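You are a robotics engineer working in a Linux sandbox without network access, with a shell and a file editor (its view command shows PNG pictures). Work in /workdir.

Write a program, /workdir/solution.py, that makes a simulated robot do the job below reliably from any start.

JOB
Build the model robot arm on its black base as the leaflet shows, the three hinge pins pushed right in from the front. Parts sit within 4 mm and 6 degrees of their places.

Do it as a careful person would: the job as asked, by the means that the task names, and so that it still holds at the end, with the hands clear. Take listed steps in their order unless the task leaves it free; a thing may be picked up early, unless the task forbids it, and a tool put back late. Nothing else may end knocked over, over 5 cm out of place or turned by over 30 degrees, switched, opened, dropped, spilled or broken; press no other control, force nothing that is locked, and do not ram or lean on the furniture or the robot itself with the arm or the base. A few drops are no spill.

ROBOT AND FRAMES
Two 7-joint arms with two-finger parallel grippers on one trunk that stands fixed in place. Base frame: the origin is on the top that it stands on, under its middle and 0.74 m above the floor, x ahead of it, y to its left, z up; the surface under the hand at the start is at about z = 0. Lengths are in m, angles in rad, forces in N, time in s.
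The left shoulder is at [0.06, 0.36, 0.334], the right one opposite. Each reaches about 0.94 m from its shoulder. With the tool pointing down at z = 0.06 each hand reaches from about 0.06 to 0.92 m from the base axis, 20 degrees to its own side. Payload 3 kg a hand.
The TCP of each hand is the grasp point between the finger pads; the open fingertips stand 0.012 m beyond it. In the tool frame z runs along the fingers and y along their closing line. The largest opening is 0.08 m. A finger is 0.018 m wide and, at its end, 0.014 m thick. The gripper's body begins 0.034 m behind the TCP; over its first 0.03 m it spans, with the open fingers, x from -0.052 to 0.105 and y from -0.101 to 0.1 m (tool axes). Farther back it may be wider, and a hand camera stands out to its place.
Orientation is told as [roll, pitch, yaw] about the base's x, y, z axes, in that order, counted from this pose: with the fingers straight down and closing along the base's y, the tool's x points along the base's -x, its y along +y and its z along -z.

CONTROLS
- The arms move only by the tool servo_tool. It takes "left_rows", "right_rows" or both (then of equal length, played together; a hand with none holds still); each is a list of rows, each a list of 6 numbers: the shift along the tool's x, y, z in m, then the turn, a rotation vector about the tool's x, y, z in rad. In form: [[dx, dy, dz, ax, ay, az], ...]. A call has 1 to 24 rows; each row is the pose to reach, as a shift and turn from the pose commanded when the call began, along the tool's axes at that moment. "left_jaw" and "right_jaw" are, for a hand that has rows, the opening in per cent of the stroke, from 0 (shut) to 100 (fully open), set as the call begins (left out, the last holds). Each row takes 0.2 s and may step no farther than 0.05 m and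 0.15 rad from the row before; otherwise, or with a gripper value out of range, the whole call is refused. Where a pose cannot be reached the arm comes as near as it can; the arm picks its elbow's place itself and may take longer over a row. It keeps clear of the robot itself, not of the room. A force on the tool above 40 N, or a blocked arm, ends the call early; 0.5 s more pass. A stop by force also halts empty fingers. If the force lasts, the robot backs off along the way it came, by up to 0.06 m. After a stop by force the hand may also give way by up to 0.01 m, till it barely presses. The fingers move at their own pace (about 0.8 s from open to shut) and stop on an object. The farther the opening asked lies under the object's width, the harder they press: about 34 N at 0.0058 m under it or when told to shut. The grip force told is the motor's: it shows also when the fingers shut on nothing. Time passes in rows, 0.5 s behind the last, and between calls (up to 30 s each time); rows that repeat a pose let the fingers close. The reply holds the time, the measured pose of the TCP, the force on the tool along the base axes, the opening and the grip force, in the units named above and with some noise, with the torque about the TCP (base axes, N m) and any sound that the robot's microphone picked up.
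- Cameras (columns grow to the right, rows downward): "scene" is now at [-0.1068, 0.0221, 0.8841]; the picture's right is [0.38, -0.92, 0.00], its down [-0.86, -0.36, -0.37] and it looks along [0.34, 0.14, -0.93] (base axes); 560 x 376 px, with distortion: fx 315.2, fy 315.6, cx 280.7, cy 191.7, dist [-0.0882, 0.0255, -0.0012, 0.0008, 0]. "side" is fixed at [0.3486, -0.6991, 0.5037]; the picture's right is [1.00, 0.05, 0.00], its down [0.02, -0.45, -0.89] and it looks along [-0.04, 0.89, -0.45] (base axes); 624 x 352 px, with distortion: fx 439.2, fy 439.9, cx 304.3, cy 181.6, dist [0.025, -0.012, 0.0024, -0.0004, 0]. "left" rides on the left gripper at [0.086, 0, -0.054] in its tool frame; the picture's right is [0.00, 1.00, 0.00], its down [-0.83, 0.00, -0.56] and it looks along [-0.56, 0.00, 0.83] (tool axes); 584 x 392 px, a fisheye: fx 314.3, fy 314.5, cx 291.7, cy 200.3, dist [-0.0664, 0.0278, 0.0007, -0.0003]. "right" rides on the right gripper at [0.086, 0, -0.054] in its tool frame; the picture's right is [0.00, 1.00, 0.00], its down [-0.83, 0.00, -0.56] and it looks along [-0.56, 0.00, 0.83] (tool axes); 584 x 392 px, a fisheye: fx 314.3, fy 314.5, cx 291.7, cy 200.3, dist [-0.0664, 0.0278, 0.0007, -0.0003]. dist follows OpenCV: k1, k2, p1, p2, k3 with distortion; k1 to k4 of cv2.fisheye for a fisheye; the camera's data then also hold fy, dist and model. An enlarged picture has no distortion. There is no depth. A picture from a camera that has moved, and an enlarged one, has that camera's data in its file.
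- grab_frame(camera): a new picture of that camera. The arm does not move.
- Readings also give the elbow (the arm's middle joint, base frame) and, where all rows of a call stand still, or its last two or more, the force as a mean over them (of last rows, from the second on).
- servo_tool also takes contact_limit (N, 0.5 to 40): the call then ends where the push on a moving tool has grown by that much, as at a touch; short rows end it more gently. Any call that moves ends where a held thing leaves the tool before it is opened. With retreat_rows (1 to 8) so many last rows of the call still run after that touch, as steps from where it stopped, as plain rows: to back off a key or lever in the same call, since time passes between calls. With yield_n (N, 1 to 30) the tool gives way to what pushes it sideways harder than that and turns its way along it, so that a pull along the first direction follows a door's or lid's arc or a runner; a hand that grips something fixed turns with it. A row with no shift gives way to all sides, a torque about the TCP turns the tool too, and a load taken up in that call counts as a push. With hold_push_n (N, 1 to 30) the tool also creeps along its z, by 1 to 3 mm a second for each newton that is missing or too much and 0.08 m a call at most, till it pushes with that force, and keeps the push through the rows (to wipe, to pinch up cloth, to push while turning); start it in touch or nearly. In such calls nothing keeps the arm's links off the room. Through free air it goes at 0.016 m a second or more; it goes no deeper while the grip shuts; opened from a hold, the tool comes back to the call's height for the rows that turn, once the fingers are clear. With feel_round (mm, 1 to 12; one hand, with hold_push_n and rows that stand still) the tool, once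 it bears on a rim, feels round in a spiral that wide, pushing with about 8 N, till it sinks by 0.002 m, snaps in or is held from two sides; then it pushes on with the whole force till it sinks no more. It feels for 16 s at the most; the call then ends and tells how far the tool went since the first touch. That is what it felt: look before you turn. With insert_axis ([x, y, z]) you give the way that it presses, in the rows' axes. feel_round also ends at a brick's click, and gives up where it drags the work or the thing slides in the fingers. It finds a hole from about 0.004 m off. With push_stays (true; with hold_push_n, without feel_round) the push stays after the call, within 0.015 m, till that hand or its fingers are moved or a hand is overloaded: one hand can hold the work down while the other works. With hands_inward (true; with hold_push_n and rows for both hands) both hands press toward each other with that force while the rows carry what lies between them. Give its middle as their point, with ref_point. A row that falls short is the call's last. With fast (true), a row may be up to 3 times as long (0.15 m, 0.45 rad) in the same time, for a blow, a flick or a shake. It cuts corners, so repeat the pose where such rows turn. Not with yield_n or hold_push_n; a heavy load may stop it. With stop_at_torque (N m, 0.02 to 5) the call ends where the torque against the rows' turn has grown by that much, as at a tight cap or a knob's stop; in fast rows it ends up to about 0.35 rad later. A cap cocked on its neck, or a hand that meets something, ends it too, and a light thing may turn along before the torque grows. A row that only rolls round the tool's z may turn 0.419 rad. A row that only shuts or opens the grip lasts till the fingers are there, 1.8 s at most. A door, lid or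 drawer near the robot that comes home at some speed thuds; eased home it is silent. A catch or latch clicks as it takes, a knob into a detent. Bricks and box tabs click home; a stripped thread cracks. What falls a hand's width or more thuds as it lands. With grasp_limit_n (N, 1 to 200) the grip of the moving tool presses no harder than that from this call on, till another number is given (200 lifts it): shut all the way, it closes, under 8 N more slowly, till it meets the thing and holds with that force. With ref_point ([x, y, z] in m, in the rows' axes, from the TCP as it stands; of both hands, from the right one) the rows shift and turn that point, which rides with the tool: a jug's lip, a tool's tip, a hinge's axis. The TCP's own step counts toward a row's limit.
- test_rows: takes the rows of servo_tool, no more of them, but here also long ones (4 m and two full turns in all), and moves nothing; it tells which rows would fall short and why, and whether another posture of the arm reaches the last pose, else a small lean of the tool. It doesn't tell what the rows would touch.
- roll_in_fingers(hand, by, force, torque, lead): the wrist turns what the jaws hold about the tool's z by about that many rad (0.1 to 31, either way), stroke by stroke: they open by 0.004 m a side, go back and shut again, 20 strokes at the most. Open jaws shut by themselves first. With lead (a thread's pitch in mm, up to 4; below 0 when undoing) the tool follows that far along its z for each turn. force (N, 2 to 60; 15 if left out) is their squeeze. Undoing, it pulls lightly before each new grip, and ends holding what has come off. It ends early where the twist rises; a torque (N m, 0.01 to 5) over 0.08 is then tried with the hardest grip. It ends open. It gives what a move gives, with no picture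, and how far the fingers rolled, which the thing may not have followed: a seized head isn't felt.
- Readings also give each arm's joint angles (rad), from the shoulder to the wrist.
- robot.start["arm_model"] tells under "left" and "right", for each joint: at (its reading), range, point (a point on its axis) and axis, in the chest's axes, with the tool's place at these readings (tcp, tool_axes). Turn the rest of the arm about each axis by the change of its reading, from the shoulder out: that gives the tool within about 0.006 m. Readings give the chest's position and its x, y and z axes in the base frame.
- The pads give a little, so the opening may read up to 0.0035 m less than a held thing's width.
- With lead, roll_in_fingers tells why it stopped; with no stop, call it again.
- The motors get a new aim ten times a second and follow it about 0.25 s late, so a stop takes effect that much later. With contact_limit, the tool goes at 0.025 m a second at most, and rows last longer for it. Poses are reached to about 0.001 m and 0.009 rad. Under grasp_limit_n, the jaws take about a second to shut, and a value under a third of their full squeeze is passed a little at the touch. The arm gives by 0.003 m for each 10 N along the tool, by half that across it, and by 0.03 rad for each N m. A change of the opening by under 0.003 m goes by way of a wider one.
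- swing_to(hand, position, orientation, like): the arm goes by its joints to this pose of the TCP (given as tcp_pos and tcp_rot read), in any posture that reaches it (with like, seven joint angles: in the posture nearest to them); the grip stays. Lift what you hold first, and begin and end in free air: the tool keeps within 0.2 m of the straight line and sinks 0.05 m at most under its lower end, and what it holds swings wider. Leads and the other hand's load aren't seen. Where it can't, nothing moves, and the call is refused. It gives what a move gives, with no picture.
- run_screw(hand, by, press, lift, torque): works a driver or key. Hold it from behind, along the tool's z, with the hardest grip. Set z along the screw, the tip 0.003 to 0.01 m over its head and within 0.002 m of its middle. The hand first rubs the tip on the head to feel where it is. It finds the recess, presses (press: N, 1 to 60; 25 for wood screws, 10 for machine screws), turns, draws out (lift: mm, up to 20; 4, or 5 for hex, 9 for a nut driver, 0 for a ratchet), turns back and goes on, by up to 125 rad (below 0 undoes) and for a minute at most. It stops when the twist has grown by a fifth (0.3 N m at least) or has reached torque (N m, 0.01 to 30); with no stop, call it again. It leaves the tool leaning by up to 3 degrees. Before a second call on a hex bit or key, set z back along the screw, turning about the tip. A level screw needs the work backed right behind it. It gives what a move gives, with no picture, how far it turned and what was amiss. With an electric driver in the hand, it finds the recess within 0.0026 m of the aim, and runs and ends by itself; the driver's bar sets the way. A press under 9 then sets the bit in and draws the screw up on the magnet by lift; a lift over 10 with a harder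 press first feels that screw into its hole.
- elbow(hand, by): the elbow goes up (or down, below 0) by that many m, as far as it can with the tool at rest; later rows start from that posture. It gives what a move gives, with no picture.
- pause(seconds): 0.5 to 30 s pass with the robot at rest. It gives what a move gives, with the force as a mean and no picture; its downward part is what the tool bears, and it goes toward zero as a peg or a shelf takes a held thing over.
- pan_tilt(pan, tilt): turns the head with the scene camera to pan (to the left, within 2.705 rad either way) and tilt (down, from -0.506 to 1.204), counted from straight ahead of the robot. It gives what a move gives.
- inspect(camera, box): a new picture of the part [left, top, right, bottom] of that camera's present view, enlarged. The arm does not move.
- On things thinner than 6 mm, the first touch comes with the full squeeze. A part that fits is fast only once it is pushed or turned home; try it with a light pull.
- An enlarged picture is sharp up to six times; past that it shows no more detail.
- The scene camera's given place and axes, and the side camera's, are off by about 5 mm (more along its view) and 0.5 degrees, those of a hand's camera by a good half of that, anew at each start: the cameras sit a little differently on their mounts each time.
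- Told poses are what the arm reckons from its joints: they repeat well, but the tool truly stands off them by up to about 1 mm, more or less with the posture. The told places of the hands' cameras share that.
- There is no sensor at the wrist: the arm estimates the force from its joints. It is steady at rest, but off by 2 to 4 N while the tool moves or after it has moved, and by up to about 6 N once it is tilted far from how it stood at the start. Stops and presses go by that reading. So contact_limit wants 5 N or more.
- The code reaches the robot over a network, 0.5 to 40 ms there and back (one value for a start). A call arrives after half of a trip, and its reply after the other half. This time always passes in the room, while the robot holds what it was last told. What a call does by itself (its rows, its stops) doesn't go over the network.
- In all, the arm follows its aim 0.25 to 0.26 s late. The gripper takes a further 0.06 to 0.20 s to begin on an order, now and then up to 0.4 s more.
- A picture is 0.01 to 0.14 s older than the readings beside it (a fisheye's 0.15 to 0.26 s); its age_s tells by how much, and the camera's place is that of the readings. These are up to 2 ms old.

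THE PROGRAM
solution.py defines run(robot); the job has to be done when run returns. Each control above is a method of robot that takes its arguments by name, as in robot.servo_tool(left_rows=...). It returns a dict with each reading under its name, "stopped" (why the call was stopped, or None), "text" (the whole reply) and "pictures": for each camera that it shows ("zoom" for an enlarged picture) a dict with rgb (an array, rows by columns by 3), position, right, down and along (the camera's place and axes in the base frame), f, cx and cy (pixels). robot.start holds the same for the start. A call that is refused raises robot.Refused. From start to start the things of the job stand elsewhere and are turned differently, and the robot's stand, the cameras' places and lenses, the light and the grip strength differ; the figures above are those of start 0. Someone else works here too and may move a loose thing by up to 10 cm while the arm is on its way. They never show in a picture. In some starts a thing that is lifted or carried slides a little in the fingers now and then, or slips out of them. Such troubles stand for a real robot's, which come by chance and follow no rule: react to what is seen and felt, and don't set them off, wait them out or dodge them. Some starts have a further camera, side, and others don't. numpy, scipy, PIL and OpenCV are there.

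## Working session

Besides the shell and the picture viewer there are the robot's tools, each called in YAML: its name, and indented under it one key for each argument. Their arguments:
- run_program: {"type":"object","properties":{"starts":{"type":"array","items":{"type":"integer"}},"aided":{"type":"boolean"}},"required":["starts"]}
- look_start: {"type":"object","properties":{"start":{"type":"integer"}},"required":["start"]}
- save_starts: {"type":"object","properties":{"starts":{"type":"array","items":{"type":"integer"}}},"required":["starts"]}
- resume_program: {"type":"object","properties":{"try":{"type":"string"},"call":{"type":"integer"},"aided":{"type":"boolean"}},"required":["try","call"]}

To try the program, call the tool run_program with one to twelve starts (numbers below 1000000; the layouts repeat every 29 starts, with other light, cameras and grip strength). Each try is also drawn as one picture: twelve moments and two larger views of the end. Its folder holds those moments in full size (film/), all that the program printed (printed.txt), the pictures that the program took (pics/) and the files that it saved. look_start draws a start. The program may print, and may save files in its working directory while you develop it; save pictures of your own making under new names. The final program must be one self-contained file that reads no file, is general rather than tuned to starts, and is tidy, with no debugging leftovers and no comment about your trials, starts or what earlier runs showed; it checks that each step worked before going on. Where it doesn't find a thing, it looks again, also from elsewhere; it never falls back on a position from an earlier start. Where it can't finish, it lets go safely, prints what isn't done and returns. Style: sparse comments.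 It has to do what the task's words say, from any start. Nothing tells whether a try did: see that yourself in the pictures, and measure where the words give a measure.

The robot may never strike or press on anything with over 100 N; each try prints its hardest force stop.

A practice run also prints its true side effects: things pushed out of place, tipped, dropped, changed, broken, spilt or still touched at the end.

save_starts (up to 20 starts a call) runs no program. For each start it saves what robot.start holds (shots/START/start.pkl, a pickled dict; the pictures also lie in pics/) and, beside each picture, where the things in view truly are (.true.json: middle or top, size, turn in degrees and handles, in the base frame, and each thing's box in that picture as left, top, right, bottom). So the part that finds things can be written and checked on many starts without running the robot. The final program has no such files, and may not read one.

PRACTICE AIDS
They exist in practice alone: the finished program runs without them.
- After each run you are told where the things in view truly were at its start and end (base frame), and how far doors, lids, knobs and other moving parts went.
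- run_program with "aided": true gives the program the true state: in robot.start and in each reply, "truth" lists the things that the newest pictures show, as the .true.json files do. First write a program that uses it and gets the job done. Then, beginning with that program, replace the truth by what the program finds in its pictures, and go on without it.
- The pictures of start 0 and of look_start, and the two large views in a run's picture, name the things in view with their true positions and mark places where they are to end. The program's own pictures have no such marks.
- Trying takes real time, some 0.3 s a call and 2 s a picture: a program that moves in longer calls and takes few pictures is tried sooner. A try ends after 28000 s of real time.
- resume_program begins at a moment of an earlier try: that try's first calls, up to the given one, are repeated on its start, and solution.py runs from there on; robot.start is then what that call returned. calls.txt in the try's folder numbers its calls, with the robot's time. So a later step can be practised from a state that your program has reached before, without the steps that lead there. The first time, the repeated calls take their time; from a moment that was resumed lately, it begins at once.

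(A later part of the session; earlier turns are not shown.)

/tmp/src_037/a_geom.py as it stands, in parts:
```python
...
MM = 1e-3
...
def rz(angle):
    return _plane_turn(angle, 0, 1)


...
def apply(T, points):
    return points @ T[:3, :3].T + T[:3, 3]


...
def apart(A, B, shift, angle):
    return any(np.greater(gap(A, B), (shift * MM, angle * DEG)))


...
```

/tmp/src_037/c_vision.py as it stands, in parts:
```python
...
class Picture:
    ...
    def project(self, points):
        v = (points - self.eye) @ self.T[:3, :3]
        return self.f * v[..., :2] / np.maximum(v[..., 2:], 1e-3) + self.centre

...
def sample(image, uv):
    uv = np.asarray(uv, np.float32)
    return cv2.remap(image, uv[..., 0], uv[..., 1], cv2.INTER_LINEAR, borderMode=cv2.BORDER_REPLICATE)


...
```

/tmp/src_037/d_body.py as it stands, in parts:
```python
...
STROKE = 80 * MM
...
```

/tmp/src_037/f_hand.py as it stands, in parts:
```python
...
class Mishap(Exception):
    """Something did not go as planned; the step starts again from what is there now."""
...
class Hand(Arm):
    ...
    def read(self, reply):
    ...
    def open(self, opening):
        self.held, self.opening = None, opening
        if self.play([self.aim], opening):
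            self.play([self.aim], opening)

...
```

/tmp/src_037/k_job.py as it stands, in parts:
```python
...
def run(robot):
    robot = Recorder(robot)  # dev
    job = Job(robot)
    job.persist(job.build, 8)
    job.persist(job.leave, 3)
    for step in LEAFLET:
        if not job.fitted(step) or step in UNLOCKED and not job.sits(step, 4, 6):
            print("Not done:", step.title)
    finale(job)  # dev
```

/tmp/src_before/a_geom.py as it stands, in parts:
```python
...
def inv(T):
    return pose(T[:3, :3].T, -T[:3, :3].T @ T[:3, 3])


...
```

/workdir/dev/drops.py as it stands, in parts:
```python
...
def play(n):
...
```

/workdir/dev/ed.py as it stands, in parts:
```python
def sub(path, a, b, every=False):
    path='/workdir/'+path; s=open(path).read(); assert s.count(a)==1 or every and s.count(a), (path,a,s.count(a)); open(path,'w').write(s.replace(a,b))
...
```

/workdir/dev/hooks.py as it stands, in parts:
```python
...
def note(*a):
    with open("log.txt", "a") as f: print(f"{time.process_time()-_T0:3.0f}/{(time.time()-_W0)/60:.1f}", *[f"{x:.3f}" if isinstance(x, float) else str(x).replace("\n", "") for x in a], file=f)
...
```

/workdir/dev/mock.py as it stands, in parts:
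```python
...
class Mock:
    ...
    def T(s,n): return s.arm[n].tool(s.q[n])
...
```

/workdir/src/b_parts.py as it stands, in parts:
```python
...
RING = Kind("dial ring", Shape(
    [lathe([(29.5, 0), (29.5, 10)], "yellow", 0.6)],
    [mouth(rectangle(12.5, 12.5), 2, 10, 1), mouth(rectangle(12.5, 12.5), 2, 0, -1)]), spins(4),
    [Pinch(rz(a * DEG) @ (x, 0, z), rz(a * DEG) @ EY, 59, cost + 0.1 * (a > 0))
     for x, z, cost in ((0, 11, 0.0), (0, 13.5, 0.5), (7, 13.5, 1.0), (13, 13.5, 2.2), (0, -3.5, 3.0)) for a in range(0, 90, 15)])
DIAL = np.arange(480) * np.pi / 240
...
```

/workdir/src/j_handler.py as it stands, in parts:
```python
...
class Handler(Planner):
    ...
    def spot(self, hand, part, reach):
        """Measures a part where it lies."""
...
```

```bash
cd /workdir && cat src/j_handler.py
```

```text
# ---------------------------------------------------------------- taking, fitting and checking parts

SLIDES = [(x, z, angle) for angle in (0, -9, 9, -18, 18, -28, 28) for x, z in ((0, 0), (0, 7), (7, 0), (-7, 0), (0, -7))]
SWAYS = [axis * angle * DEG for axis in np.eye(3) for angle in (-4, -2.6, -1.3, 1.3, 2.6, 4)]
OFFSETS = np.array([(0, 0.3), (0, 0.3), (0, 1.2), (1, 0.3), (-1, 0.3), (0, -0.8)]) * MM
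NUDGES = np.array([(0, 0), (0, 1.5), (1.5, -1.5), (-3, 0)]) * MM
HOVER, STAGE = 6 * MM, 17 * MM
ON_MODEL = spread(1.5, 1.2)


def corners_of(parts):
    return np.vstack([part.corners for part in parts])


def ticks_up(picture, T):
    """Whether the picture shows the 24 ticks of the dial ring on the upper face of T."""
    track = picture.project(apply(T, rz(DIAL) @ (26.3, 0, 10) * MM))
    shades = np.log(sample(picture.rgb[..., 1].astype(np.float32), track[None]) + 5)
    return abs(np.mean(shades * np.exp(24j * DIAL))) > 0.012


def doubt(guesses, views, step, depthwise):
    """How far a part may be off its host's mouth for all that the views tell; depthwise weighs the way in."""
    part, host = guesses = [Guess(g.shape, g.T, g.prior, g.about) for g in guesses]
    trace(guesses, views, MM, 200)
    way = host.T[:3, :3] @ step.way
    tip = part.T[:3, 3] + way * (part.shape.corners @ (way @ part.T[:3, :3])).max()
    J = np.hstack([lever(tip - part.about), -lever(tip - host.about)])
    along = np.outer(way, way)
    W = block_diag(np.eye(3) - (1 - depthwise) * along, 25 * MM * (np.eye(3) - step.kind.round * along)) @ J
    return np.sqrt(np.trace(W @ inv(equations(guesses, views, MM)[0])[:12, :12] @ W.T))


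class Handler(Planner):
    def approach(self, hand, reach):
        """Brings the hand to the start of a reach, with the other arm out of its way."""
        hand.reach = reach
        self.make_room(hand, self.swept(hand))
        self.travel(hand, reach.trail[0])
        self.assure(hand, [*reach.before, reach.T, *reach.after])
        hand.rest()

    def swept(self, hand, margin=10 * MM):
        return hand.filled(np.vstack([hand.reach.trail[::3], hand.reach.trail[-1]]), hand.gear, margin)

    def assure(self, hand, poses):
        """Makes sure that the robot will let the hand through these poses."""
        if not hand.reaches(poses):
            self.park(self.other(hand), self.swept(hand, 45 * MM))
            if not hand.reaches(poses):
                self.refusals += 1
                raise Mishap(f"the {hand.name} arm cannot follow its path")

    def lose(self, part):
        self.parts = [p for p in self.parts if p not in self.with_riders(part)]
        raise Mishap(f"the {part.kind.name} is not where it should be")

    def spot(self, hand, part, reach):
        """Measures a part where it lies."""
        view = self.view(hand.camera, part.corners, [part], FIXED, 12 * MM)
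        guess = fit([Guess(part.kind.shape, part.T, part.prior)], [view], reach)
        note("  spot", guess.score(), guess.seen, twist_to(part.T, guess.T, part.middle) * 1e3, wrong(Part(part.kind, guess.T)))  # dev
        if guess.score() < 0.85 and part.kind is not BASE:
            free = freely(part.kind, part.T, [view], 10 * MM)
            note("  freely", free.score(), free.seen, twist_to(part.T, free.T, part.middle) * 1e3, wrong(Part(part.kind, free.T)))  # dev
            if free.seen > 30 and free.score() > max(guess.score() + 0.08, 0.7):
                guess, part.prior = free, PROPPED
        keep("pick", [guess], [view], hand=hand.T)  # dev
        if guess.refuted():
            self.refuted.append(part)
            self.lose(part)
        part.T = guess.T
        if part.kind is RING and guess.score() > 0.8 and abs(part.T[2, 2]) > 0.9:
            upright = part.T if part.T[2, 2] > 0 else part.T @ RING_FLIP
            part.T = upright if ticks_up(view.picture, upright) else upright @ RING_FLIP
        return view

    def examine(self, part):
        """Looks at a part from the side to tell its ends and faces apart."""
        side = unit(np.cross(part.T[:3, 0], EZ))

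        def dislike(eye):
            way, view = unit(eye - part.middle), self.planned_view(eye, part.corners, [part])
            seen, whole = (len(Edges(view.picture, part.kind.shape, part.T, MM, hiders).local) for hiders in (view.hiders, ()))
            return 6 * (abs(way @ side) - 0.7) ** 2 + 6 * (way[2] - 0.7) ** 2 + 5 * (1 - seen / whole)

        hand, part.examined = self.observer(self.hands, part.middle, dislike), True
        if hand:
            view = self.spot(hand, part, 8 * MM)
            guesses = [fit([Guess(part.kind.shape, part.T @ twin, part.prior)], [view], 4 * MM, 1500) for twin in part.kind.twins]
            note("  twins", [(round(g.score(), 2), round(g.score(lambda e: e.rim >= 0), 2)) for g in guesses])  # dev
            keep("twins", [max(guesses, key=Guess.support)], [view], hand=hand.T)  # dev
            part.T = max(guesses, key=lambda guess: guess.score() + guess.score(lambda e: e.rim >= 0)).T

    def pick(self, transfer):
        """Takes the part and tells so, unless it lies so differently that a new plan is called for."""
        hand, reach, part, planned = transfer.hand, transfer.take, transfer.part, transfer.part.T
        hand.open(reach.opening)
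        self.approach(hand, reach)
        self.spot(hand, part, 8 * MM)
        if apart(part.T, planned, 4, 5):
            hand.back_out()
            return False
        near = blend(reach.before[0], reach.T, 0.35)
        hand.way_out = [part.T @ inv(planned) @ reach.before[0]]
        hand.move(hand.way_out[0], part.T @ inv(planned) @ near, step=8 * MM)
        hand.rest()
        self.spot(hand, part, 4 * MM)
        change = part.T @ inv(planned)
        hand.settle(change @ near, unit((reach.before[0] - reach.T)[:3, 3]))
        hand.move(change @ reach.T, step=4 * MM, contact_limit=10)
        hand.shut(part, transfer.grip)
        part.outward, hand.way_out = UP, [change @ T for T in reach.after]
        (self.slide if part.kind is BASE else Hand.back_out)(hand)
        return hand.held

    def slide(self, hand):
        """Moves the base, too heavy for a safe grip, low over the table; small circles ease the turn where it drags."""
        base, (end, above) = hand.held, hand.way_out
        self.slides += 1
        for _ in range(4):
            start, goal = (at_height(T, end[2, 3] + 8 * MM) for T in (hand.aim, end))
            n = int(np.dot(gap(start, goal), (0.8 / MM, 1 / DEG))) + 5
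            rows = np.arange(n + 12)
            circles = 8 * MM * np.minimum(np.minimum(rows, rows[::-1]) / 5, 1)[:, None] * (rz(rows / 2) @ EX)
            if not hand.play([shifted(blend(start, goal, min(row / n, 1)), circles[row]) for row in rows]) or not hand.holds:
                break
        hand.play(straight(hand.T, at_height(hand.T, end[2, 3]), 1.5 * MM), contact_limit=12)
        hand.way_out = [hand.aim @ inv(end) @ above]
        hand.open(STROKE / 1.5)
        base.T = at_height(pose(rz(heading(base.T)), base.T[:3, 3]), 0)
        hand.back_out()
        self.spot(hand, base, 20 * MM)

    def swaying(self, part):
        """A guess at a part of the model, which rocks in its joints, and the poses that it may have rocked to."""
        if part.kind is BASE:
            return Guess(BASE.shape, part.T, spread([2, 2, 0.7], [0.3, 0.3, 1.5])), []
        foot = apply(self.base.T, 50 * MM * EZ)
        sway = lever(part.middle - foot)[:, 3:] * 2 * DEG
        return (Guess(part.kind.shape, part.T, inv(inv(spread(1, 1)) + sway @ sway.T)),
                [twisted(part.T, np.r_[0, 0, 0, self.base.T[:3, :3] @ angles], foot) for angles in SWAYS])

    def snap(self, hand, cameras, parts, border=8 * MM):
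        """Views of the part in the hand and, if there is one, of its host."""
        if not hand.holds:
            raise Mishap(f"the {hand.held.kind.name} has left the fingers")
        return [self.view(camera, corners_of(parts), parts, HAND_CAMERA if camera is hand.camera else OTHER_CAMERA, border)
                for camera in cameras]

    def measure(self, hand, parts, views, least=0.72):
        """Fits the held part, which may have slid in the fingers, and its host to the views."""
        part, *hosts = parts
        axes, pads = hand.T[:3, :3], apply(hand.T, PAD_MIDDLE * EZ)
        held = (Guess(part.kind.shape, part.T, spread([1.5, 0.4, 1.5], [0.6, 2.5, 0.6], axes), pads),
                [twisted(part.T, np.r_[axes @ (x, 0, z) * MM, axes[:, 1] * angle * DEG], pads) for x, z, angle in SLIDES[1:]])
        guesses, alternatives = zip(held, *map(self.swaying, hosts))
        guesses = refit(guesses, views, alternatives, (least, 0.8))
        note("  align", [(round(g.score(), 2), g.seen) for g in guesses], "held", np.kron(np.eye(2), axes.T) @ twist_to(part.T, guesses[0].T, pads) * 1e3, "host", hosts and twist_to(hosts[0].T, guesses[1].T, hosts[0].middle) * 1e3, wrong(*[Part(p.kind, g.T) for p, g in zip(parts, guesses)]))  # dev
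        keep("align " + part.kind.name, *LAST, hand=hand.T)  # dev
        return guesses

    def accept(self, hand, parts, guesses):
        if any(guess.refuted(0.5) for guess in guesses):
            raise Mishap(f"the {hand.held.kind.name} or its seat does not look as it should")
        for part, guess in zip(parts, guesses):
            self.shift(part, guess.T)
        hand.grip = Grip(inv(hand.held.T) @ hand.T, hand.grip.width, hand.grip.cost)

    def sits_as_planned(self, transfer):
        hand, parts = transfer.hand, [transfer.hand.held]
        self.accept(hand, parts, self.measure(hand, parts, self.snap(hand, [hand.camera], parts, 18 * MM), np.inf))
        return not apart(hand.grip.T, transfer.grip.T, 3.5, 4)

    def second_opinion(self, hands, parts, rate, reserved=()):
        """A view of a part and its host from where it leaves least doubt, as rate tells; none if no hand gets there."""
        points = corners_of(parts)
        hand = self.observer(hands, (points.min(0) + points.max(0)) / 2,
                             lambda eye: 3 / MM * rate([self.planned_view(eye, points, parts)]), reserved)
        return [self.view(hand.camera, points, parts, OTHER_CAMERA)] if hand else []

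    def align(self, hand, step, looks):
        """Measures the held part against its host with its own camera, and with the other from where it helps most."""
        parts = [hand.held, self.host(step)]
        views = self.snap(hand, [hand.camera], parts)
        guesses = self.measure(hand, parts, views)
        for look in range(2):
            if look < looks or doubt(guesses, views, step, 0.3) > 0.65 * MM:
                views += self.second_opinion([self.other(hand)], parts, lambda more: doubt(guesses, views + more, step, 0.3),
                                             [self.swept(hand)])
                guesses = self.measure(hand, parts, views)
        note("  doubt", doubt(guesses, views, step, 0.3) / MM)  # dev
        self.accept(hand, parts, guesses)

    def seat_pose(self, hand, step, short):
        """The tool's pose that has the held part that far short of its place."""
        return shifted(step.kind.nearest(self.goal(step), hand.held.T) @ hand.grip.T, -short * self.way(step))

    def short(self, part, step):
        return (self.goal(step)[:3, 3] - part.T[:3, 3]) @ self.way(step)

    def across(self, step):
        return self.host(step).T[:3, :3] @ np.eye(3)[step.way == 0].T

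    def remeasure(self, hand, parts):
        hand.rest()
        self.accept(hand, parts, self.measure(hand, parts, self.snap(hand, self.cameras(parts), parts)))

    def push_home(self, hand, step):
        """Slides the held part in, by stages where the model could be pushed over; tells whether it got home."""
        parts, way, stalls = [hand.held, self.host(step)], self.way(step), 0
        while stalls < len(NUDGES):
            before, rest = self.short(hand.held, step), self.goal(step)
            travel = STAGE if step.level and before > STAGE + 3 * MM else before + 1.5 * MM
            hand.play(straight(hand.aim, shifted(hand.aim, travel * way), 2.5 * MM), contact_limit=5 + stalls)
            if step.level or stalls or not hand.holds:
                self.remeasure(hand, parts)
            now, given = self.short(hand.held, step), (self.goal(step) - rest)[:3, 3] @ way
            note("  short", now * 1e3, "given", given * 1e3, "push", hand.force @ way, wrong(*parts))  # dev
            if now < (3 if step.level or stalls else 1.2) * MM:
                return True
            at_mouth = now > step.depth - 3 * MM
            if at_mouth or now > before - 1.5 * MM or given > 7 * MM:
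                ease = self.across(step) @ NUDGES[stalls] * step.level - (max(given, 0) + 2 * MM) * way
                hand.move(shifted(hand.aim, ease), step=2.5 * MM)
                self.shift(parts[1], shifted(parts[1].T, -max(given, 0) * way))
                self.remeasure(hand, parts)
                stalls = len(NUDGES) if at_mouth else stalls + 1
        hand.move(shifted(hand.aim, (self.short(hand.held, step) - step.depth - HOVER) * way), step=4 * MM)
        return False

    def seat(self, hand, step):
        """Lines the held part up before its seat and slides it in, a little to each side if it will not go."""
        start = hand.aim
        for attempt, offset in enumerate(OFFSETS):
            for _ in range(3):
                hover = self.seat_pose(hand, step, step.depth + HOVER)
                hand.way_out = [hover, start]
                hand.move(hover, step=5 * MM, contact_limit=10)
                hand.rest()
                self.align(hand, step, 1 + (attempt == 1))
                if not apart(hover, self.seat_pose(hand, step, step.depth + HOVER), 4, 4):
                    break
            home = self.seat_pose(hand, step, 0)
            self.assure(hand, [home, home @ inv(hand.reach.T) @ hand.reach.after[0]])
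            hand.settle(shifted(self.seat_pose(hand, step, step.depth + 2.5 * MM), self.across(step) @ offset), -self.way(step))
            if self.push_home(hand, step):
                return
        raise Mishap(f"the {step.title} does not go in")

    def release(self, hand):
        hand.way_out = [hand.aim @ inv(hand.reach.T) @ T for T in hand.reach.after]
        hand.open(hand.reach.opening)
        hand.back_out()

    def insert(self, transfer):
        hand, part, step = transfer.hand, transfer.hand.held, transfer.goal.step
        self.approach(hand, transfer.put)
        if self.sits_as_planned(transfer):
            self.seat(hand, step)
            part.step, part.T, hand.held = step, step.kind.nearest(part.T, self.goal(step)), None
            self.release(hand)
            hand.open(STROKE)
            self.confirm(step)

    def set_down(self, transfer):
        hand, part = transfer.hand, transfer.hand.held
        self.approach(hand, transfer.put)
        if self.sits_as_planned(transfer):
            goal = part.kind.nearest(transfer.goal.T, part.T)
            T = goal @ hand.grip.T
            hand.way_out = [shifted(T, DOWN_TO_TABLE), hand.aim]
            hand.move(hand.way_out[0])
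            hand.settle(shifted(T, 7 * MM * EZ), EZ)
            for _ in range(3):
                if hand.T[2, 3] > T[2, 3] + MM:
                    hand.play(straight(hand.aim, shifted(T, -2 * MM * EZ), 1.5 * MM), contact_limit=5)
            part.T, part.prior, part.moves, hand.held = goal, ON_TABLE, part.moves + 1, None
            self.release(hand)
            self.spot(hand, part, 8 * MM)

    def weigh_up(self, step, views):
        """Measures a fitted part against its host, wherever along its way in it may be."""
        part, host = self.fitted(step), self.host(step)
        for _ in range(2):
            home = step.kind.nearest(self.goal(step), part.T)
            own = (Guess(step.kind.shape, shifted(home, -self.way(step) * self.short(part, step)), ON_MODEL),
                   [part.T] + [shifted(home, -self.way(step) * s) for s in np.arange(0, step.depth, 5 * MM)])
            guesses, alternatives = zip(own, self.swaying(host))
            guesses = refit(guesses, views, alternatives, (np.inf, 0.8))
            if guesses[1].refuted(0.5):
                break
            self.shift(host, guesses[1].T)
        if not any(guess.refuted(0.5) for guess in guesses):
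            self.shift(part, guesses[0].T)
        keep("after " + step.title, *LAST)  # dev
        note("  check", step.title, [(round(g.score(), 2), g.seen) for g in guesses], "doubt", doubt(guesses, views, step, 1) / MM, "rel", twist_to(step.place, step.kind.nearest(inv(host.T) @ part.T, step.place), step.place[:3, 3]) * 1e3, wrong(part, host))  # dev
        return guesses

    def sits(self, step, shift, angle):
        return not apart(step.kind.nearest(self.fitted(step).T, self.goal(step)), self.goal(step), shift, angle)

    def look_over(self, step):
        """Finds out how a fitted part sits; if the cameras leave doubt where they are, one goes to a better place."""
        parts = [self.fitted(step), self.host(step)]
        views = [self.view(camera, corners_of(parts), parts, OTHER_CAMERA) for camera in self.cameras(parts)]
        guesses = self.weigh_up(step, views) if views else [Guess(step.kind.shape, parts[0].T, ON_MODEL), self.swaying(parts[1])[0]]
        if views and any(guess.refuted() for guess in guesses):
            views = []
        if doubt(guesses, views, step, 1) > MM or not self.sits(step, 2.5, 5):
            views += self.second_opinion(self.hands, parts, lambda more: doubt(guesses, views + more, step, 1))
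            if views:
                own, host = self.weigh_up(step, views)
                if host.refuted(0.5):
                    raise Mishap("the model is not where it was")
                if own.refuted(0.5):
                    self.lose(parts[0])

    def poke(self, transfer, beyond, force):
        """Takes closed fingers along a reach, and on beyond it till they push with that force."""
        hand, reach = transfer.hand, transfer.put
        hand.open(0.0)
        self.approach(hand, reach)
        hand.way_out = reach.before[::-1]
        hand.move(*reach.before[1:], reach.T, step=4 * MM, contact_limit=8)
        hand.play(straight(hand.aim, shifted(reach.T, beyond), 1.2 * MM), contact_limit=force)
        hand.move(reach.T, step=3 * MM)
        hand.back_out()
        hand.open(STROKE)

    def press(self, step):
        """Pushes a part the rest of its way with closed fingers."""
        part, way = self.fitted(step), self.way(step)
        travel = self.short(part, step) + 10 * MM
        outer = next((p for p in self.with_riders(part)[::-1] if self.way(p.step) @ way > 0.9))
        heel = outer.T[:3, 3] + way * (((outer.corners - outer.T[:3, 3]) @ way).min() - 3 * MM)
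        spot = Part(DOT, pose(swing_between(EZ, -way), heel))
        transfers = cheapest([(0, [(Visit(space, spot, -10 * MM * way, False, POKES),)])
                              for space in self.spaces(self.standing(), None)], 9)[1]
        part.presses += 1
        note("PRESS", step.title, self.short(part, step) * 1e3, transfers and (transfers[0].hand.name, transfers[0].put.T[:3, 2], transfers[0].put.cost))  # dev
        if transfers:
            self.poke(transfers[0], travel * way, 4 + part.presses)

    def confirm(self, step):
        """Checks a fitted part, presses it home if it stands short, and has it fitted anew if it sits wrong."""
        part, slack = self.fitted(step), 1.6 if step.kind is FOREARM else 1.0
        self.look_over(step)
        while step.level and part.presses < 4 and self.short(part, step) > (slack + 0.4 * part.presses) * MM:
            self.press(step)
            self.look_over(step)
        if not self.sits(step, 3.5, 6) and self.with_riders(part) == [part]:
            note("UNFIT", step.title)  # dev
            part.step, part.outward = None, -self.way(step) * (step.depth + HOVER)
```

```bash
cd /workdir && cat dev/hooks.py; cat dev/lint.py; cat build.py
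```

```text
import pickle, time
np.set_printoptions(precision=2, suppress=True, linewidth=250)
LAST = []
_T0 = time.process_time(); _N = [0]; _W0 = time.time(); _TRUTH = [[]]
def note(*a):
    with open("log.txt", "a") as f: print(f"{time.process_time()-_T0:3.0f}/{(time.time()-_W0)/60:.1f}", *[f"{x:.3f}" if isinstance(x, float) else str(x).replace("\n", "") for x in a], file=f)
def keep(tag, guesses, views, **more):
    _N[0] += 1
    names = {id(k.shape): k.name for k in KIT}
    rec = dict(tag=tag, guesses=[(names.get(id(g.shape)), g.start, g.T, g.prior, g.about) for g in guesses], more=more,
               views=[dict(rgb=cv2.imencode(".jpg", v.picture.rgb, [1, 97])[1], start=v.start, T=v.picture.T, f=v.picture.f, centre=v.picture.centre, prior=v.prior,
                           hiders=[(names.get(id(s), getattr(s, "width", None)), T) for s, T in v.hiders]) for v in views])
    with open("looks.pkl", "ab") as f: pickle.dump(rec, f)
    note("  kept", _N[0] - 1, tag)
_S = [0]
def keep_survey(job, sights):
    _S[0] += 1
    if _S[0] == 1: pickle.dump((heights(sights, job.parts, 0.06), [(p.kind.name, p.T) for p in job.parts]), open("map.pkl", "wb"))
    out = [dict(name=s.camera.name, rgb=cv2.imencode(".jpg", s.picture.rgb.clip(0, 255).round().astype(np.uint8), [1, 95])[1], blind=np.packbits(s.picture.blind), T=s.picture.T, f=s.picture.f, centre=s.picture.centre) for s in sights]
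    pickle.dump(dict(pics=out, parts=[(p.kind.name, p.T) for p in job.parts]), open(f"survey{_S[0]}.pkl", "wb"))
    note("survey", _S[0], len(sights), "lacking", [k.name for k in job.lacking()])
def wrong(*parts):
    e = []
    for p in parts:
        c = [np.array(t["centre"]) - p.middle for t in _TRUTH[0][:18] if t["name"].endswith(p.kind.name)]
        if not c: return ""
        e.append(min(c, key=np.linalg.norm) * 1e3)
    return "wrong %s" % np.round(e[0] - sum(e[1:]), 1)
def odd(reply):
    usual = ("stops so far", "time", "left_", "right_", "chest", "head", "left joints", "right joints", "stopped")
    return [l for l in reply["text"].splitlines() if not l.startswith(usual)] or ""
def dev_resume(robot):
    if "left" not in robot.start.get("pictures", {}):
        robot.start["pictures"] = {n: robot.grab_frame(camera=n)["pictures"][n] for n in ("left", "right", "scene")}
class Recorder:
    def __init__(self, robot):
        self.robot, self.Refused, self.start = robot, robot.Refused, robot.start
        self.save("start", {}, robot.start)
    def save(self, name, args, reply):
        if isinstance(reply, dict):
            reply = dict(reply, pictures={k: {a: b for a, b in v.items() if a != "rgb"} for k, v in (reply.get("pictures") or {}).items()})
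        with open("calls.pkl", "ab") as f: pickle.dump((name, args, reply), f)
    def __getattr__(self, name):
        def call(**args):
            if time.time() - _W0 > 110 * 60: note("WALL CAP"); raise SystemExit
            try: reply = getattr(self.robot, name)(**args)
            except self.Refused as e: self.save(name, args, str(e)); raise
            if reply.get("truth"): _TRUTH[0] = reply["truth"] + _TRUTH[0][:40]
            self.save(name, args, reply); return reply
        return call
def finale(job):
    import resource
    note("END rss", resource.getrusage(resource.RUSAGE_SELF).ru_maxrss // 1024, "began", time.strftime("%H:%M", time.gmtime(_W0)))
    pickle.dump([(p.kind.name, p.step and p.step.title, p.T) for p in job.parts], open("end.pkl", "wb"))
import ast,sys,builtins,dis,types,re
src=open('/workdir/solution.py').read()
tree=ast.parse(src)
code=compile(src,'solution.py','exec')
glob=set(dir(builtins))
for i in dis.get_instructions(code):
    if i.opname in('STORE_NAME','STORE_GLOBAL'): glob.add(i.argval)
used=set()
def walk(c):
    for i in dis.get_instructions(c):
        if i.opname in('LOAD_GLOBAL',):
            used.add(i.argval)
            if i.argval not in glob: print('undefined',i.argval,c.co_name,i.positions.lineno)
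        if i.opname=='LOAD_NAME': used.add(i.argval)
    for k in c.co_consts:
        if isinstance(k,types.CodeType): walk(k)
walk(code)
print('unused globals',sorted(g for g in glob-set(dir(builtins))-used))
stored=set(); loaded={}
for n in ast.walk(tree):
    if isinstance(n,ast.Attribute):
        if isinstance(n.ctx,ast.Store): stored.add(n.attr)
        else: loaded.setdefault(n.attr,n.lineno)
    if isinstance(n,ast.ClassDef):
        for b in n.body:
            if isinstance(b,ast.FunctionDef): stored.add(b.name)
            if isinstance(b,ast.Assign):
                for t in ast.walk(b):
                    if isinstance(t,ast.Name) and isinstance(t.ctx,ast.Store): stored.add(t.id)
import numpy as np, cv2, itertools, heapq
known=set(dir(np))|set(dir(np.ndarray))|set(dir(cv2))|set(dir(np.linalg))|set(dir(list))|set(dir(dict))|set(dir(set))|set(dir(itertools))|set(dir(heapq))|set(dir(str))
print('foreign attrs',{k:v for k,v in loaded.items() if k not in stored and k not in known})
print('unused attrs',sorted(s for s in stored if s not in loaded and not s.startswith('__')))
print('long lines',sum(len(l)>120 for l in src.splitlines() if not l.endswith('# dev')))
import glob,sys
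dev=len(sys.argv)>1
text=''.join(open(f).read() for f in sorted(glob.glob('/workdir/src/*.py')))
if dev: text+='\n\n'+open('/workdir/dev/hooks.py').read()+''.join(open(f).read() for f in sys.argv[2:])
else: text=''.join(l for l in text.splitlines(True) if not l.rstrip().endswith('# dev'))
compile(text,'solution.py','exec'); open('/workdir/solution.py','w').write(text); print(len(text.splitlines()),'lines')
```

```bash
cd /workdir && export OMP_NUM_THREADS=1 OPENBLAS_NUM_THREADS=1 && sed -i 's/job.persist(job.build, 8)/job.persist(job.build, 12)/' src/k_job.py && cat > dev/exp_drop2.py <<'EOF'
_rng = np.random.default_rng(int(time.time() * 1e6) % 2**32)
_ODDS = {"flange": 0.8, "stylus": 0.55, "ring": 0.25, "motor": 0.1}
_pick, _back_out, _swing, _ticks = Handler.pick, Hand.back_out, Hand.swing, ticks_up
_DROPPED, _TOSSED = [], []
_LIE = [_rng.random() < 0.3]
def _let_fall(hand):
    held, hand.doom = hand.held, None
    note("INJECT drop", held.kind.name, hand.T[:3, 3])
    _DROPPED.append(held.kind)
    hand.play([hand.aim], min(hand.width + 14 * MM, STROKE)); hand.play([hand.aim], 0.0)
    raise Mishap("dropped on purpose")
def pick(self, transfer):
    kind = transfer.part.kind
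    odds = next((v for k, v in _ODDS.items() if k in kind.name), 0)
    transfer.hand.doom = kind not in _DROPPED and kind not in _TOSSED and _rng.random() < odds and _rng.choice(["lift", "swing"], p=[.6, .4])
    if not transfer.hand.doom: _TOSSED.append(kind)
    got = _pick(self, transfer)
    if got and kind is RING and _LIE[0]:
        _LIE[0] = False
    return got
def back_out(self):
    _back_out(self)
    if self.held and getattr(self, "doom", None) == "lift": _let_fall(self)
def swing(self, q, halvings=3):
    if self.held and getattr(self, "doom", None) == "swing":
        f = _rng.uniform(.15, .7); _swing(self, self.q + f * (q - self.q)); _let_fall(self)
    _swing(self, q, halvings)
def ticks_up(picture, T):
    track = picture.project(apply(T, rz(DIAL) @ (26.3, 0, 10) * MM))
    shades = np.log(sample(picture.rgb[..., 1].astype(np.float32), track[None]) + 5)
    note("  TICKS", float(abs(np.mean(shades * np.exp(24j * DIAL)))), "lie", _LIE[0])
    return _ticks(picture, T) and not _LIE[0]
Handler.pick, Hand.back_out, Hand.swing = pick, back_out, swing
EOF
python build.py && python dev/lint.py; grep -n 'Kind(' src/b_parts.py | cut -c1-100; python build.py dev && (timeout 280 python dev/mock.py 3 1 0.1 2>&1 | tail -5 | cut -c1-200)
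```

```text
2752 lines
unused globals ['run']
foreign attrs {'cache': 1086, 'as_matrix': 1327, 'as_rotvec': 59, 'vertices': 125, 'equations': 126, 'simplices': 159, 'pan_tilt': 1344, 'inspect': 1364, 'as_euler': 1483, 'Refused': 1487, 'neighbors': 133, 'default_rng': 1030, 'from_matrix': 1327, 'servo_tool': 1436, 'pause': 1453, 'swing_to': 1485, 'uniform': 1032, 'test_rows': 1429, 'at': 1202, 'grab_frame': 1377, 'from_euler': 1410}
unused attrs ['force', 'skew']
long lines 34
54:BASE = Kind("base", Shape(
59:RING = Kind("dial ring", Shape(
67:TURRET = Kind("turret", Shape(
76:LOWER_ARM = Kind("lower arm", Shape(
82:ELBOW = Kind("elbow housing", Shape(
94:FOREARM = Kind("forearm", Shape(
103:WRIST = Kind("wrist housing", Shape(
111:MOTOR = Kind("axis motor", Shape(
118:FLANGE = Kind("tool flange", Shape(
126:PIN = Kind("hinge pin", Shape(
132:STYLUS = Kind("stylus", Shape(
138:RACK = Kind("parts rack", Shape(
143:PIN_REST = Kind("pin rest", Shape(
2850 lines
Not done: wrist housing
Not done: wrist pin
Not done: tool flange
Not done: stylus
3 1 truth: ['dial ring', 'turret', 'lower arm', 'shoulder pin', 'elbow housing', 'elbow pin', 'base motor', 'shelf motor', 'top motor', 'forearm', 'wrist housing', 'wrist pin', 'tool flange', 'stylus'
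```

```bash
cd /workdir && export OMP_NUM_THREADS=1 OPENBLAS_NUM_THREADS=1 && cat dev/mock.py | head -80; (timeout 280 python dev/mock.py 3 1 0.1 2>&1 | tail -22 | cut -c1-600)
```

```text
"""a kinematic stand-in for the robot, with drawn pictures and troubles: mock.py START SEED TROUBLE"""
import sys,os
exec(open('/workdir/dev/sim.py').read().replace("'sim.py' in","'nosim' in").replace('def run(s)','def rehearse(s)'))
exec(open('/workdir/dev/hooks.py').read())
COL=dict(black=(35,34,33),grey=(130,125,122),teal=(70,112,110),blue=(65,90,132),yellow=(200,167,66),red=(170,72,59),white=(215,207,203),metal=(175,170,165))
SUN=unit(np.array([.35,.55,.8]))
@functools.cache
def soft(so):
    if so.bevel<.002: return so
    dirs=unit(np.array([d for d in itertools.product((-1,-.4,0,.4,1),repeat=3) if max(map(abs,d))==1]))
    core=so.corners-np.sign(so.corners-so.middle)*so.bevel
    return Solid((core[:,None]+dirs*so.bevel).reshape(-1,3)/MM,so.colour)
class Mock:
    class Refused(Exception): pass
    def __init__(s,start,seed,trouble):
        j=setup(start); s.parts=j.parts; s.start=j.robot.start; s.rng=np.random.default_rng(seed); s.tr=trouble; s.j=j; s.t=0
        s.arm={n:Arm(s.start,n) for n in('left','right')}; s.q={n:np.array(s.start[n+'_joint angles']) for n in s.arm}
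        s.aim={n:s.arm[n].tool(s.q[n]) for n in s.arm}; s.w={n:.08 for n in s.arm}; s.held={n:None for n in s.arm}; s.off={n:np.eye(4) for n in s.arm}
        s.scene=pose(np.array([[.2002,-.9798,0],[-.9021,-.1843,-.3901],[.3822,.0781,-.9208]]).T,(-.1017,.0119,.8856)); s.scene=camera_pose(dict(right=s.scene[:3,0],down=s.scene[:3,1],along=s.scene[:3,2],position=s.scene[:3,3]))
        s.fix={n:pose(turn(s.rng.normal(0,.003,3)),s.rng.normal(0,.002,3)) for n in('left','right','scene')}; s.stuck={}
    def luck(s,p): return s.rng.random()<p*s.tr
    def T(s,n): return s.arm[n].tool(s.q[n])
    def reply(s,stopped=None,text=''):
        s.t+=1; r=dict(stopped=stopped,text=text,time=s.t,pictures={})
        for n in s.arm:
            T=s.T(n); r.update({n+'_tcp_pos':T[:3,3],n+'_tcp_rot':Rotation.from_matrix(T[:3,:3]@FINGERS_DOWN).as_euler('xyz'),n+'_joint angles':s.q[n],n+'_grip_width':s.w[n],n+'_contact_force':[0,0,0],n+'_wrist_torque':[0,0,0]})
        r['truth']=[dict(name=p.kind.name,centre=p.middle) for p in s.parts if p.kind in (BASE,*PARTS)]
        return r
    def carry(s,n):
        if s.held[n]: s.j.shift(s.held[n],s.T(n)@s.off[n])
    def free_spot(s,p,near,stance=0):
        obs=Obstacles(s.j.table,placed([o for o in s.parts if o is not p]))
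        for k in range(300):
            T=shifted(pose(rz(s.rng.uniform(0,7)))@p.kind.stances[stance],np.r_[near[:2]+s.rng.normal(0,.05,2),0])
            c=apply(T,p.kind.shape.corners); T[2,3]-=c[:,2].min(); c[:,2]=.016
            if obs.room(c).min()>.012 and c[:,0].min()>.1: return T
        return p.T
    def seat_of(s,p):
        for st in s.j.undone():
            if st.kind is p.kind and any(o.kind is st.host and(o.step or o.kind is BASE) for o in s.parts):
                G=s.j.goal(st); d=p.kind.nearest(p.T,G)[:3,3]-G[:3,3]; w=s.j.way(st); side=np.linalg.norm(d-w*(d@w))
                if side<.012 and -.006<-d@w<st.depth+.003: return st,-d@w,side
        return None,None,None
    def jaw(s,n,v):
        T=s.T(n); p=s.held[n]
        if p and v>s.w[n]:
            s.held[n]=None; st,short,side=s.seat_of(p)
            if st and short<st.depth-.003:
                left=short if st.level else 0
                if st.level and s.luck(.3): left=s.rng.uniform(.002,.012)
                p.T=shifted(s.j.goal(st),-s.j.way(st)*max(left,0)); p.step=st; note('MOCK fitted',st.title,left,side)
                for o in s.parts:
                    if o.step and o.kind is PIN and s.luck(.03): o.T=shifted(o.T,-s.j.way(o.step)*.007); note('MOCK pin slid')
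            else:
                low=p.corners[:,2].min(); note('MOCK let go',p.kind.name,low)
                if low>.012: p.T=s.free_spot(p,p.middle)
                else: p.T=shifted(p.T,-min(low,.003)*EZ)
        if s.held[n]: return
        if v<s.w[n]:
            line=np.array([(x,y,z) for x in(-.006,0,.006) for z in(-.002,.004,.01) for y in np.arange(-.04,.04,.0005) if abs(y)<s.w[n]/2])
            for p in s.parts:
                inside=p.kind.shape.distance(apply(inv(p.T)@T,line))<0
                if inside.any() and np.ptp(line[inside,1])>v and p.kind in(BASE,*PARTS):
                    y=line[inside,1]; s.w[n]=np.ptp(y); s.held[n]=p; p.step=None; s.off[n]=shifted(inv(T)@p.T,-(y.min()+y.max())/2*EY); s.carry(n); return
        s.w[n]=v
    def servo_tool(s,contact_limit=None,**a):
        n='left' if 'left_rows' in a else 'right'; rows=np.array(a[n+'_rows']); assert 1<=len(rows)<=24
        poses=[s.aim[n]@pose(turn(r[3:]),r[:3]) for r in rows]
        if any(np.greater(gap(A,B),(.05,.15)).any() for A,B in zip([s.aim[n]]+poses,poses)): raise s.Refused('step')
        if n+'_jaw' in a: s.jaw(n,a[n+'_jaw']*.0008)
        for P in poses:
            for Q in straight(s.T(n),P,.001):
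                q=s.arm[n].follow(s.q[n],[Q,Q])[0][0,-1]; old=s.q[n]; p=s.held[n]; was=p and s.seat_of(p)[1]; z=p and p.corners[:,2].min(); s.q[n]=q; s.carry(n); hit=False
                if p:
                    st,short,side=s.seat_of(p)
                    if st and was is not None and short<was:
                        if was>st.depth and s.luck(.04): s.stuck[st]=s.rng.uniform(0,st.depth)
                        hit=short<-.0005 or(side>.0015 and short<st.depth) or short<s.stuck.get(st,-1)
                        if hit: s.stuck.pop(st,0); note('MOCK hit',short,side)
                    hit=hit or p.corners[:,2].min()<min(-.001,z-1e-4) and p.kind is not STYLUS
Setback: the dial ring is not where it should be
Setback: the dial ring is not where it should be
Setback: the dial ring is not where it should be
Setback: the dial ring is not where it should be
Setback: the dial ring is not where it should be
Setback: the dial ring is not where it should be
Setback: the dial ring is not where it should be
Not done: dial ring
Not done: turret
Not done: lower arm
Not done: shoulder pin
Not done: elbow housing
Not done: elbow pin
Not done: base motor
Not done: shelf motor
Not done: top motor
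Not done: forearm
Not done: wrist housing
Not done: wrist pin
Not done: tool flange
Not done: stylus
3 1 truth: ['dial ring', 'turret', 'lower arm', 'shoulder pin', 'elbow housing', 'elbow pin', 'base motor', 'shelf motor', 'top motor', 'forearm', 'wrist housing', 'wrist pin', 'tool flange', 'stylus'] 109s
```

```bash
cd /workdir && export OMP_NUM_THREADS=1 OPENBLAS_NUM_THREADS=1 && python - <<'EOF'
exec(open('dev/ed.py').read())
sub('src/j_handler.py','''        self.spot(hand, part, 4 * MM)
        change = part.T @ inv(planned)
''','''        self.spot(hand, part, 4 * MM)
        if apart(part.T, planned, 8, 12):
            hand.back_out()
            return False
        change = part.T @ inv(planned)
''')
sub('dev/mock.py',"COL=dict(","ticks_up=lambda picture,T: True\nCOL=dict(")
EOF
grep -n "def apart" -A6 src/a_geom.py; grep -n "def nearest" -A12 src/b_parts.py; (timeout 400 python dev/mock.py 3 1 0.1 2>&1 | tail -3 | cut -c1-400) & (timeout 400 python dev/mock.py 25 2 0.5 2>&1 | tail -5 | cut -c1-400); wait
```

```text
109:def apart(A, B, shift, angle):
110-    return any(np.greater(gap(A, B), (shift * MM, angle * DEG)))
111-
112-
113-def heading(T):
114-    return np.arctan2(T[1, 0], T[0, 0])
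115-
40:    def nearest(self, T, wanted):
41-        """The pose that is the same as T for this part and nearest to the wanted one."""
42-        if self.round:
43-            return pose(swing_between(wanted[:3, 2], T[:3, 2]) @ wanted[:3, :3], T[:3, 3])
44-        return max(T @ self.turns, key=lambda S: np.trace(S[:3, :3].T @ wanted[:3, :3]))
45-
46-
47-def cross_hole(x, z, half, hosts=(0,)):
48-    return [mouth(circle(4.6) + (x, z), 1, side * half, side, hosts) for side in (-1, 1)]
49-
50-
51-HALF_TURN_X, HALF_TURN_Y, HALF_TURN_Z = (pose(R(np.pi)) for R in (rx, ry, rz))
52-LEVEL = rx(np.pi / 2)
Setback: the model is not where it was
3 1 truth: [] 122s
Setback: the tool flange is not where it should be
Setback: the tool flange is not where it should be
25 2 truth: [] 145s
```

```bash
cd /workdir && python build.py dev dev/exp_drop2.py && cp -r src /tmp/src_038
```

```text
2886 lines
```

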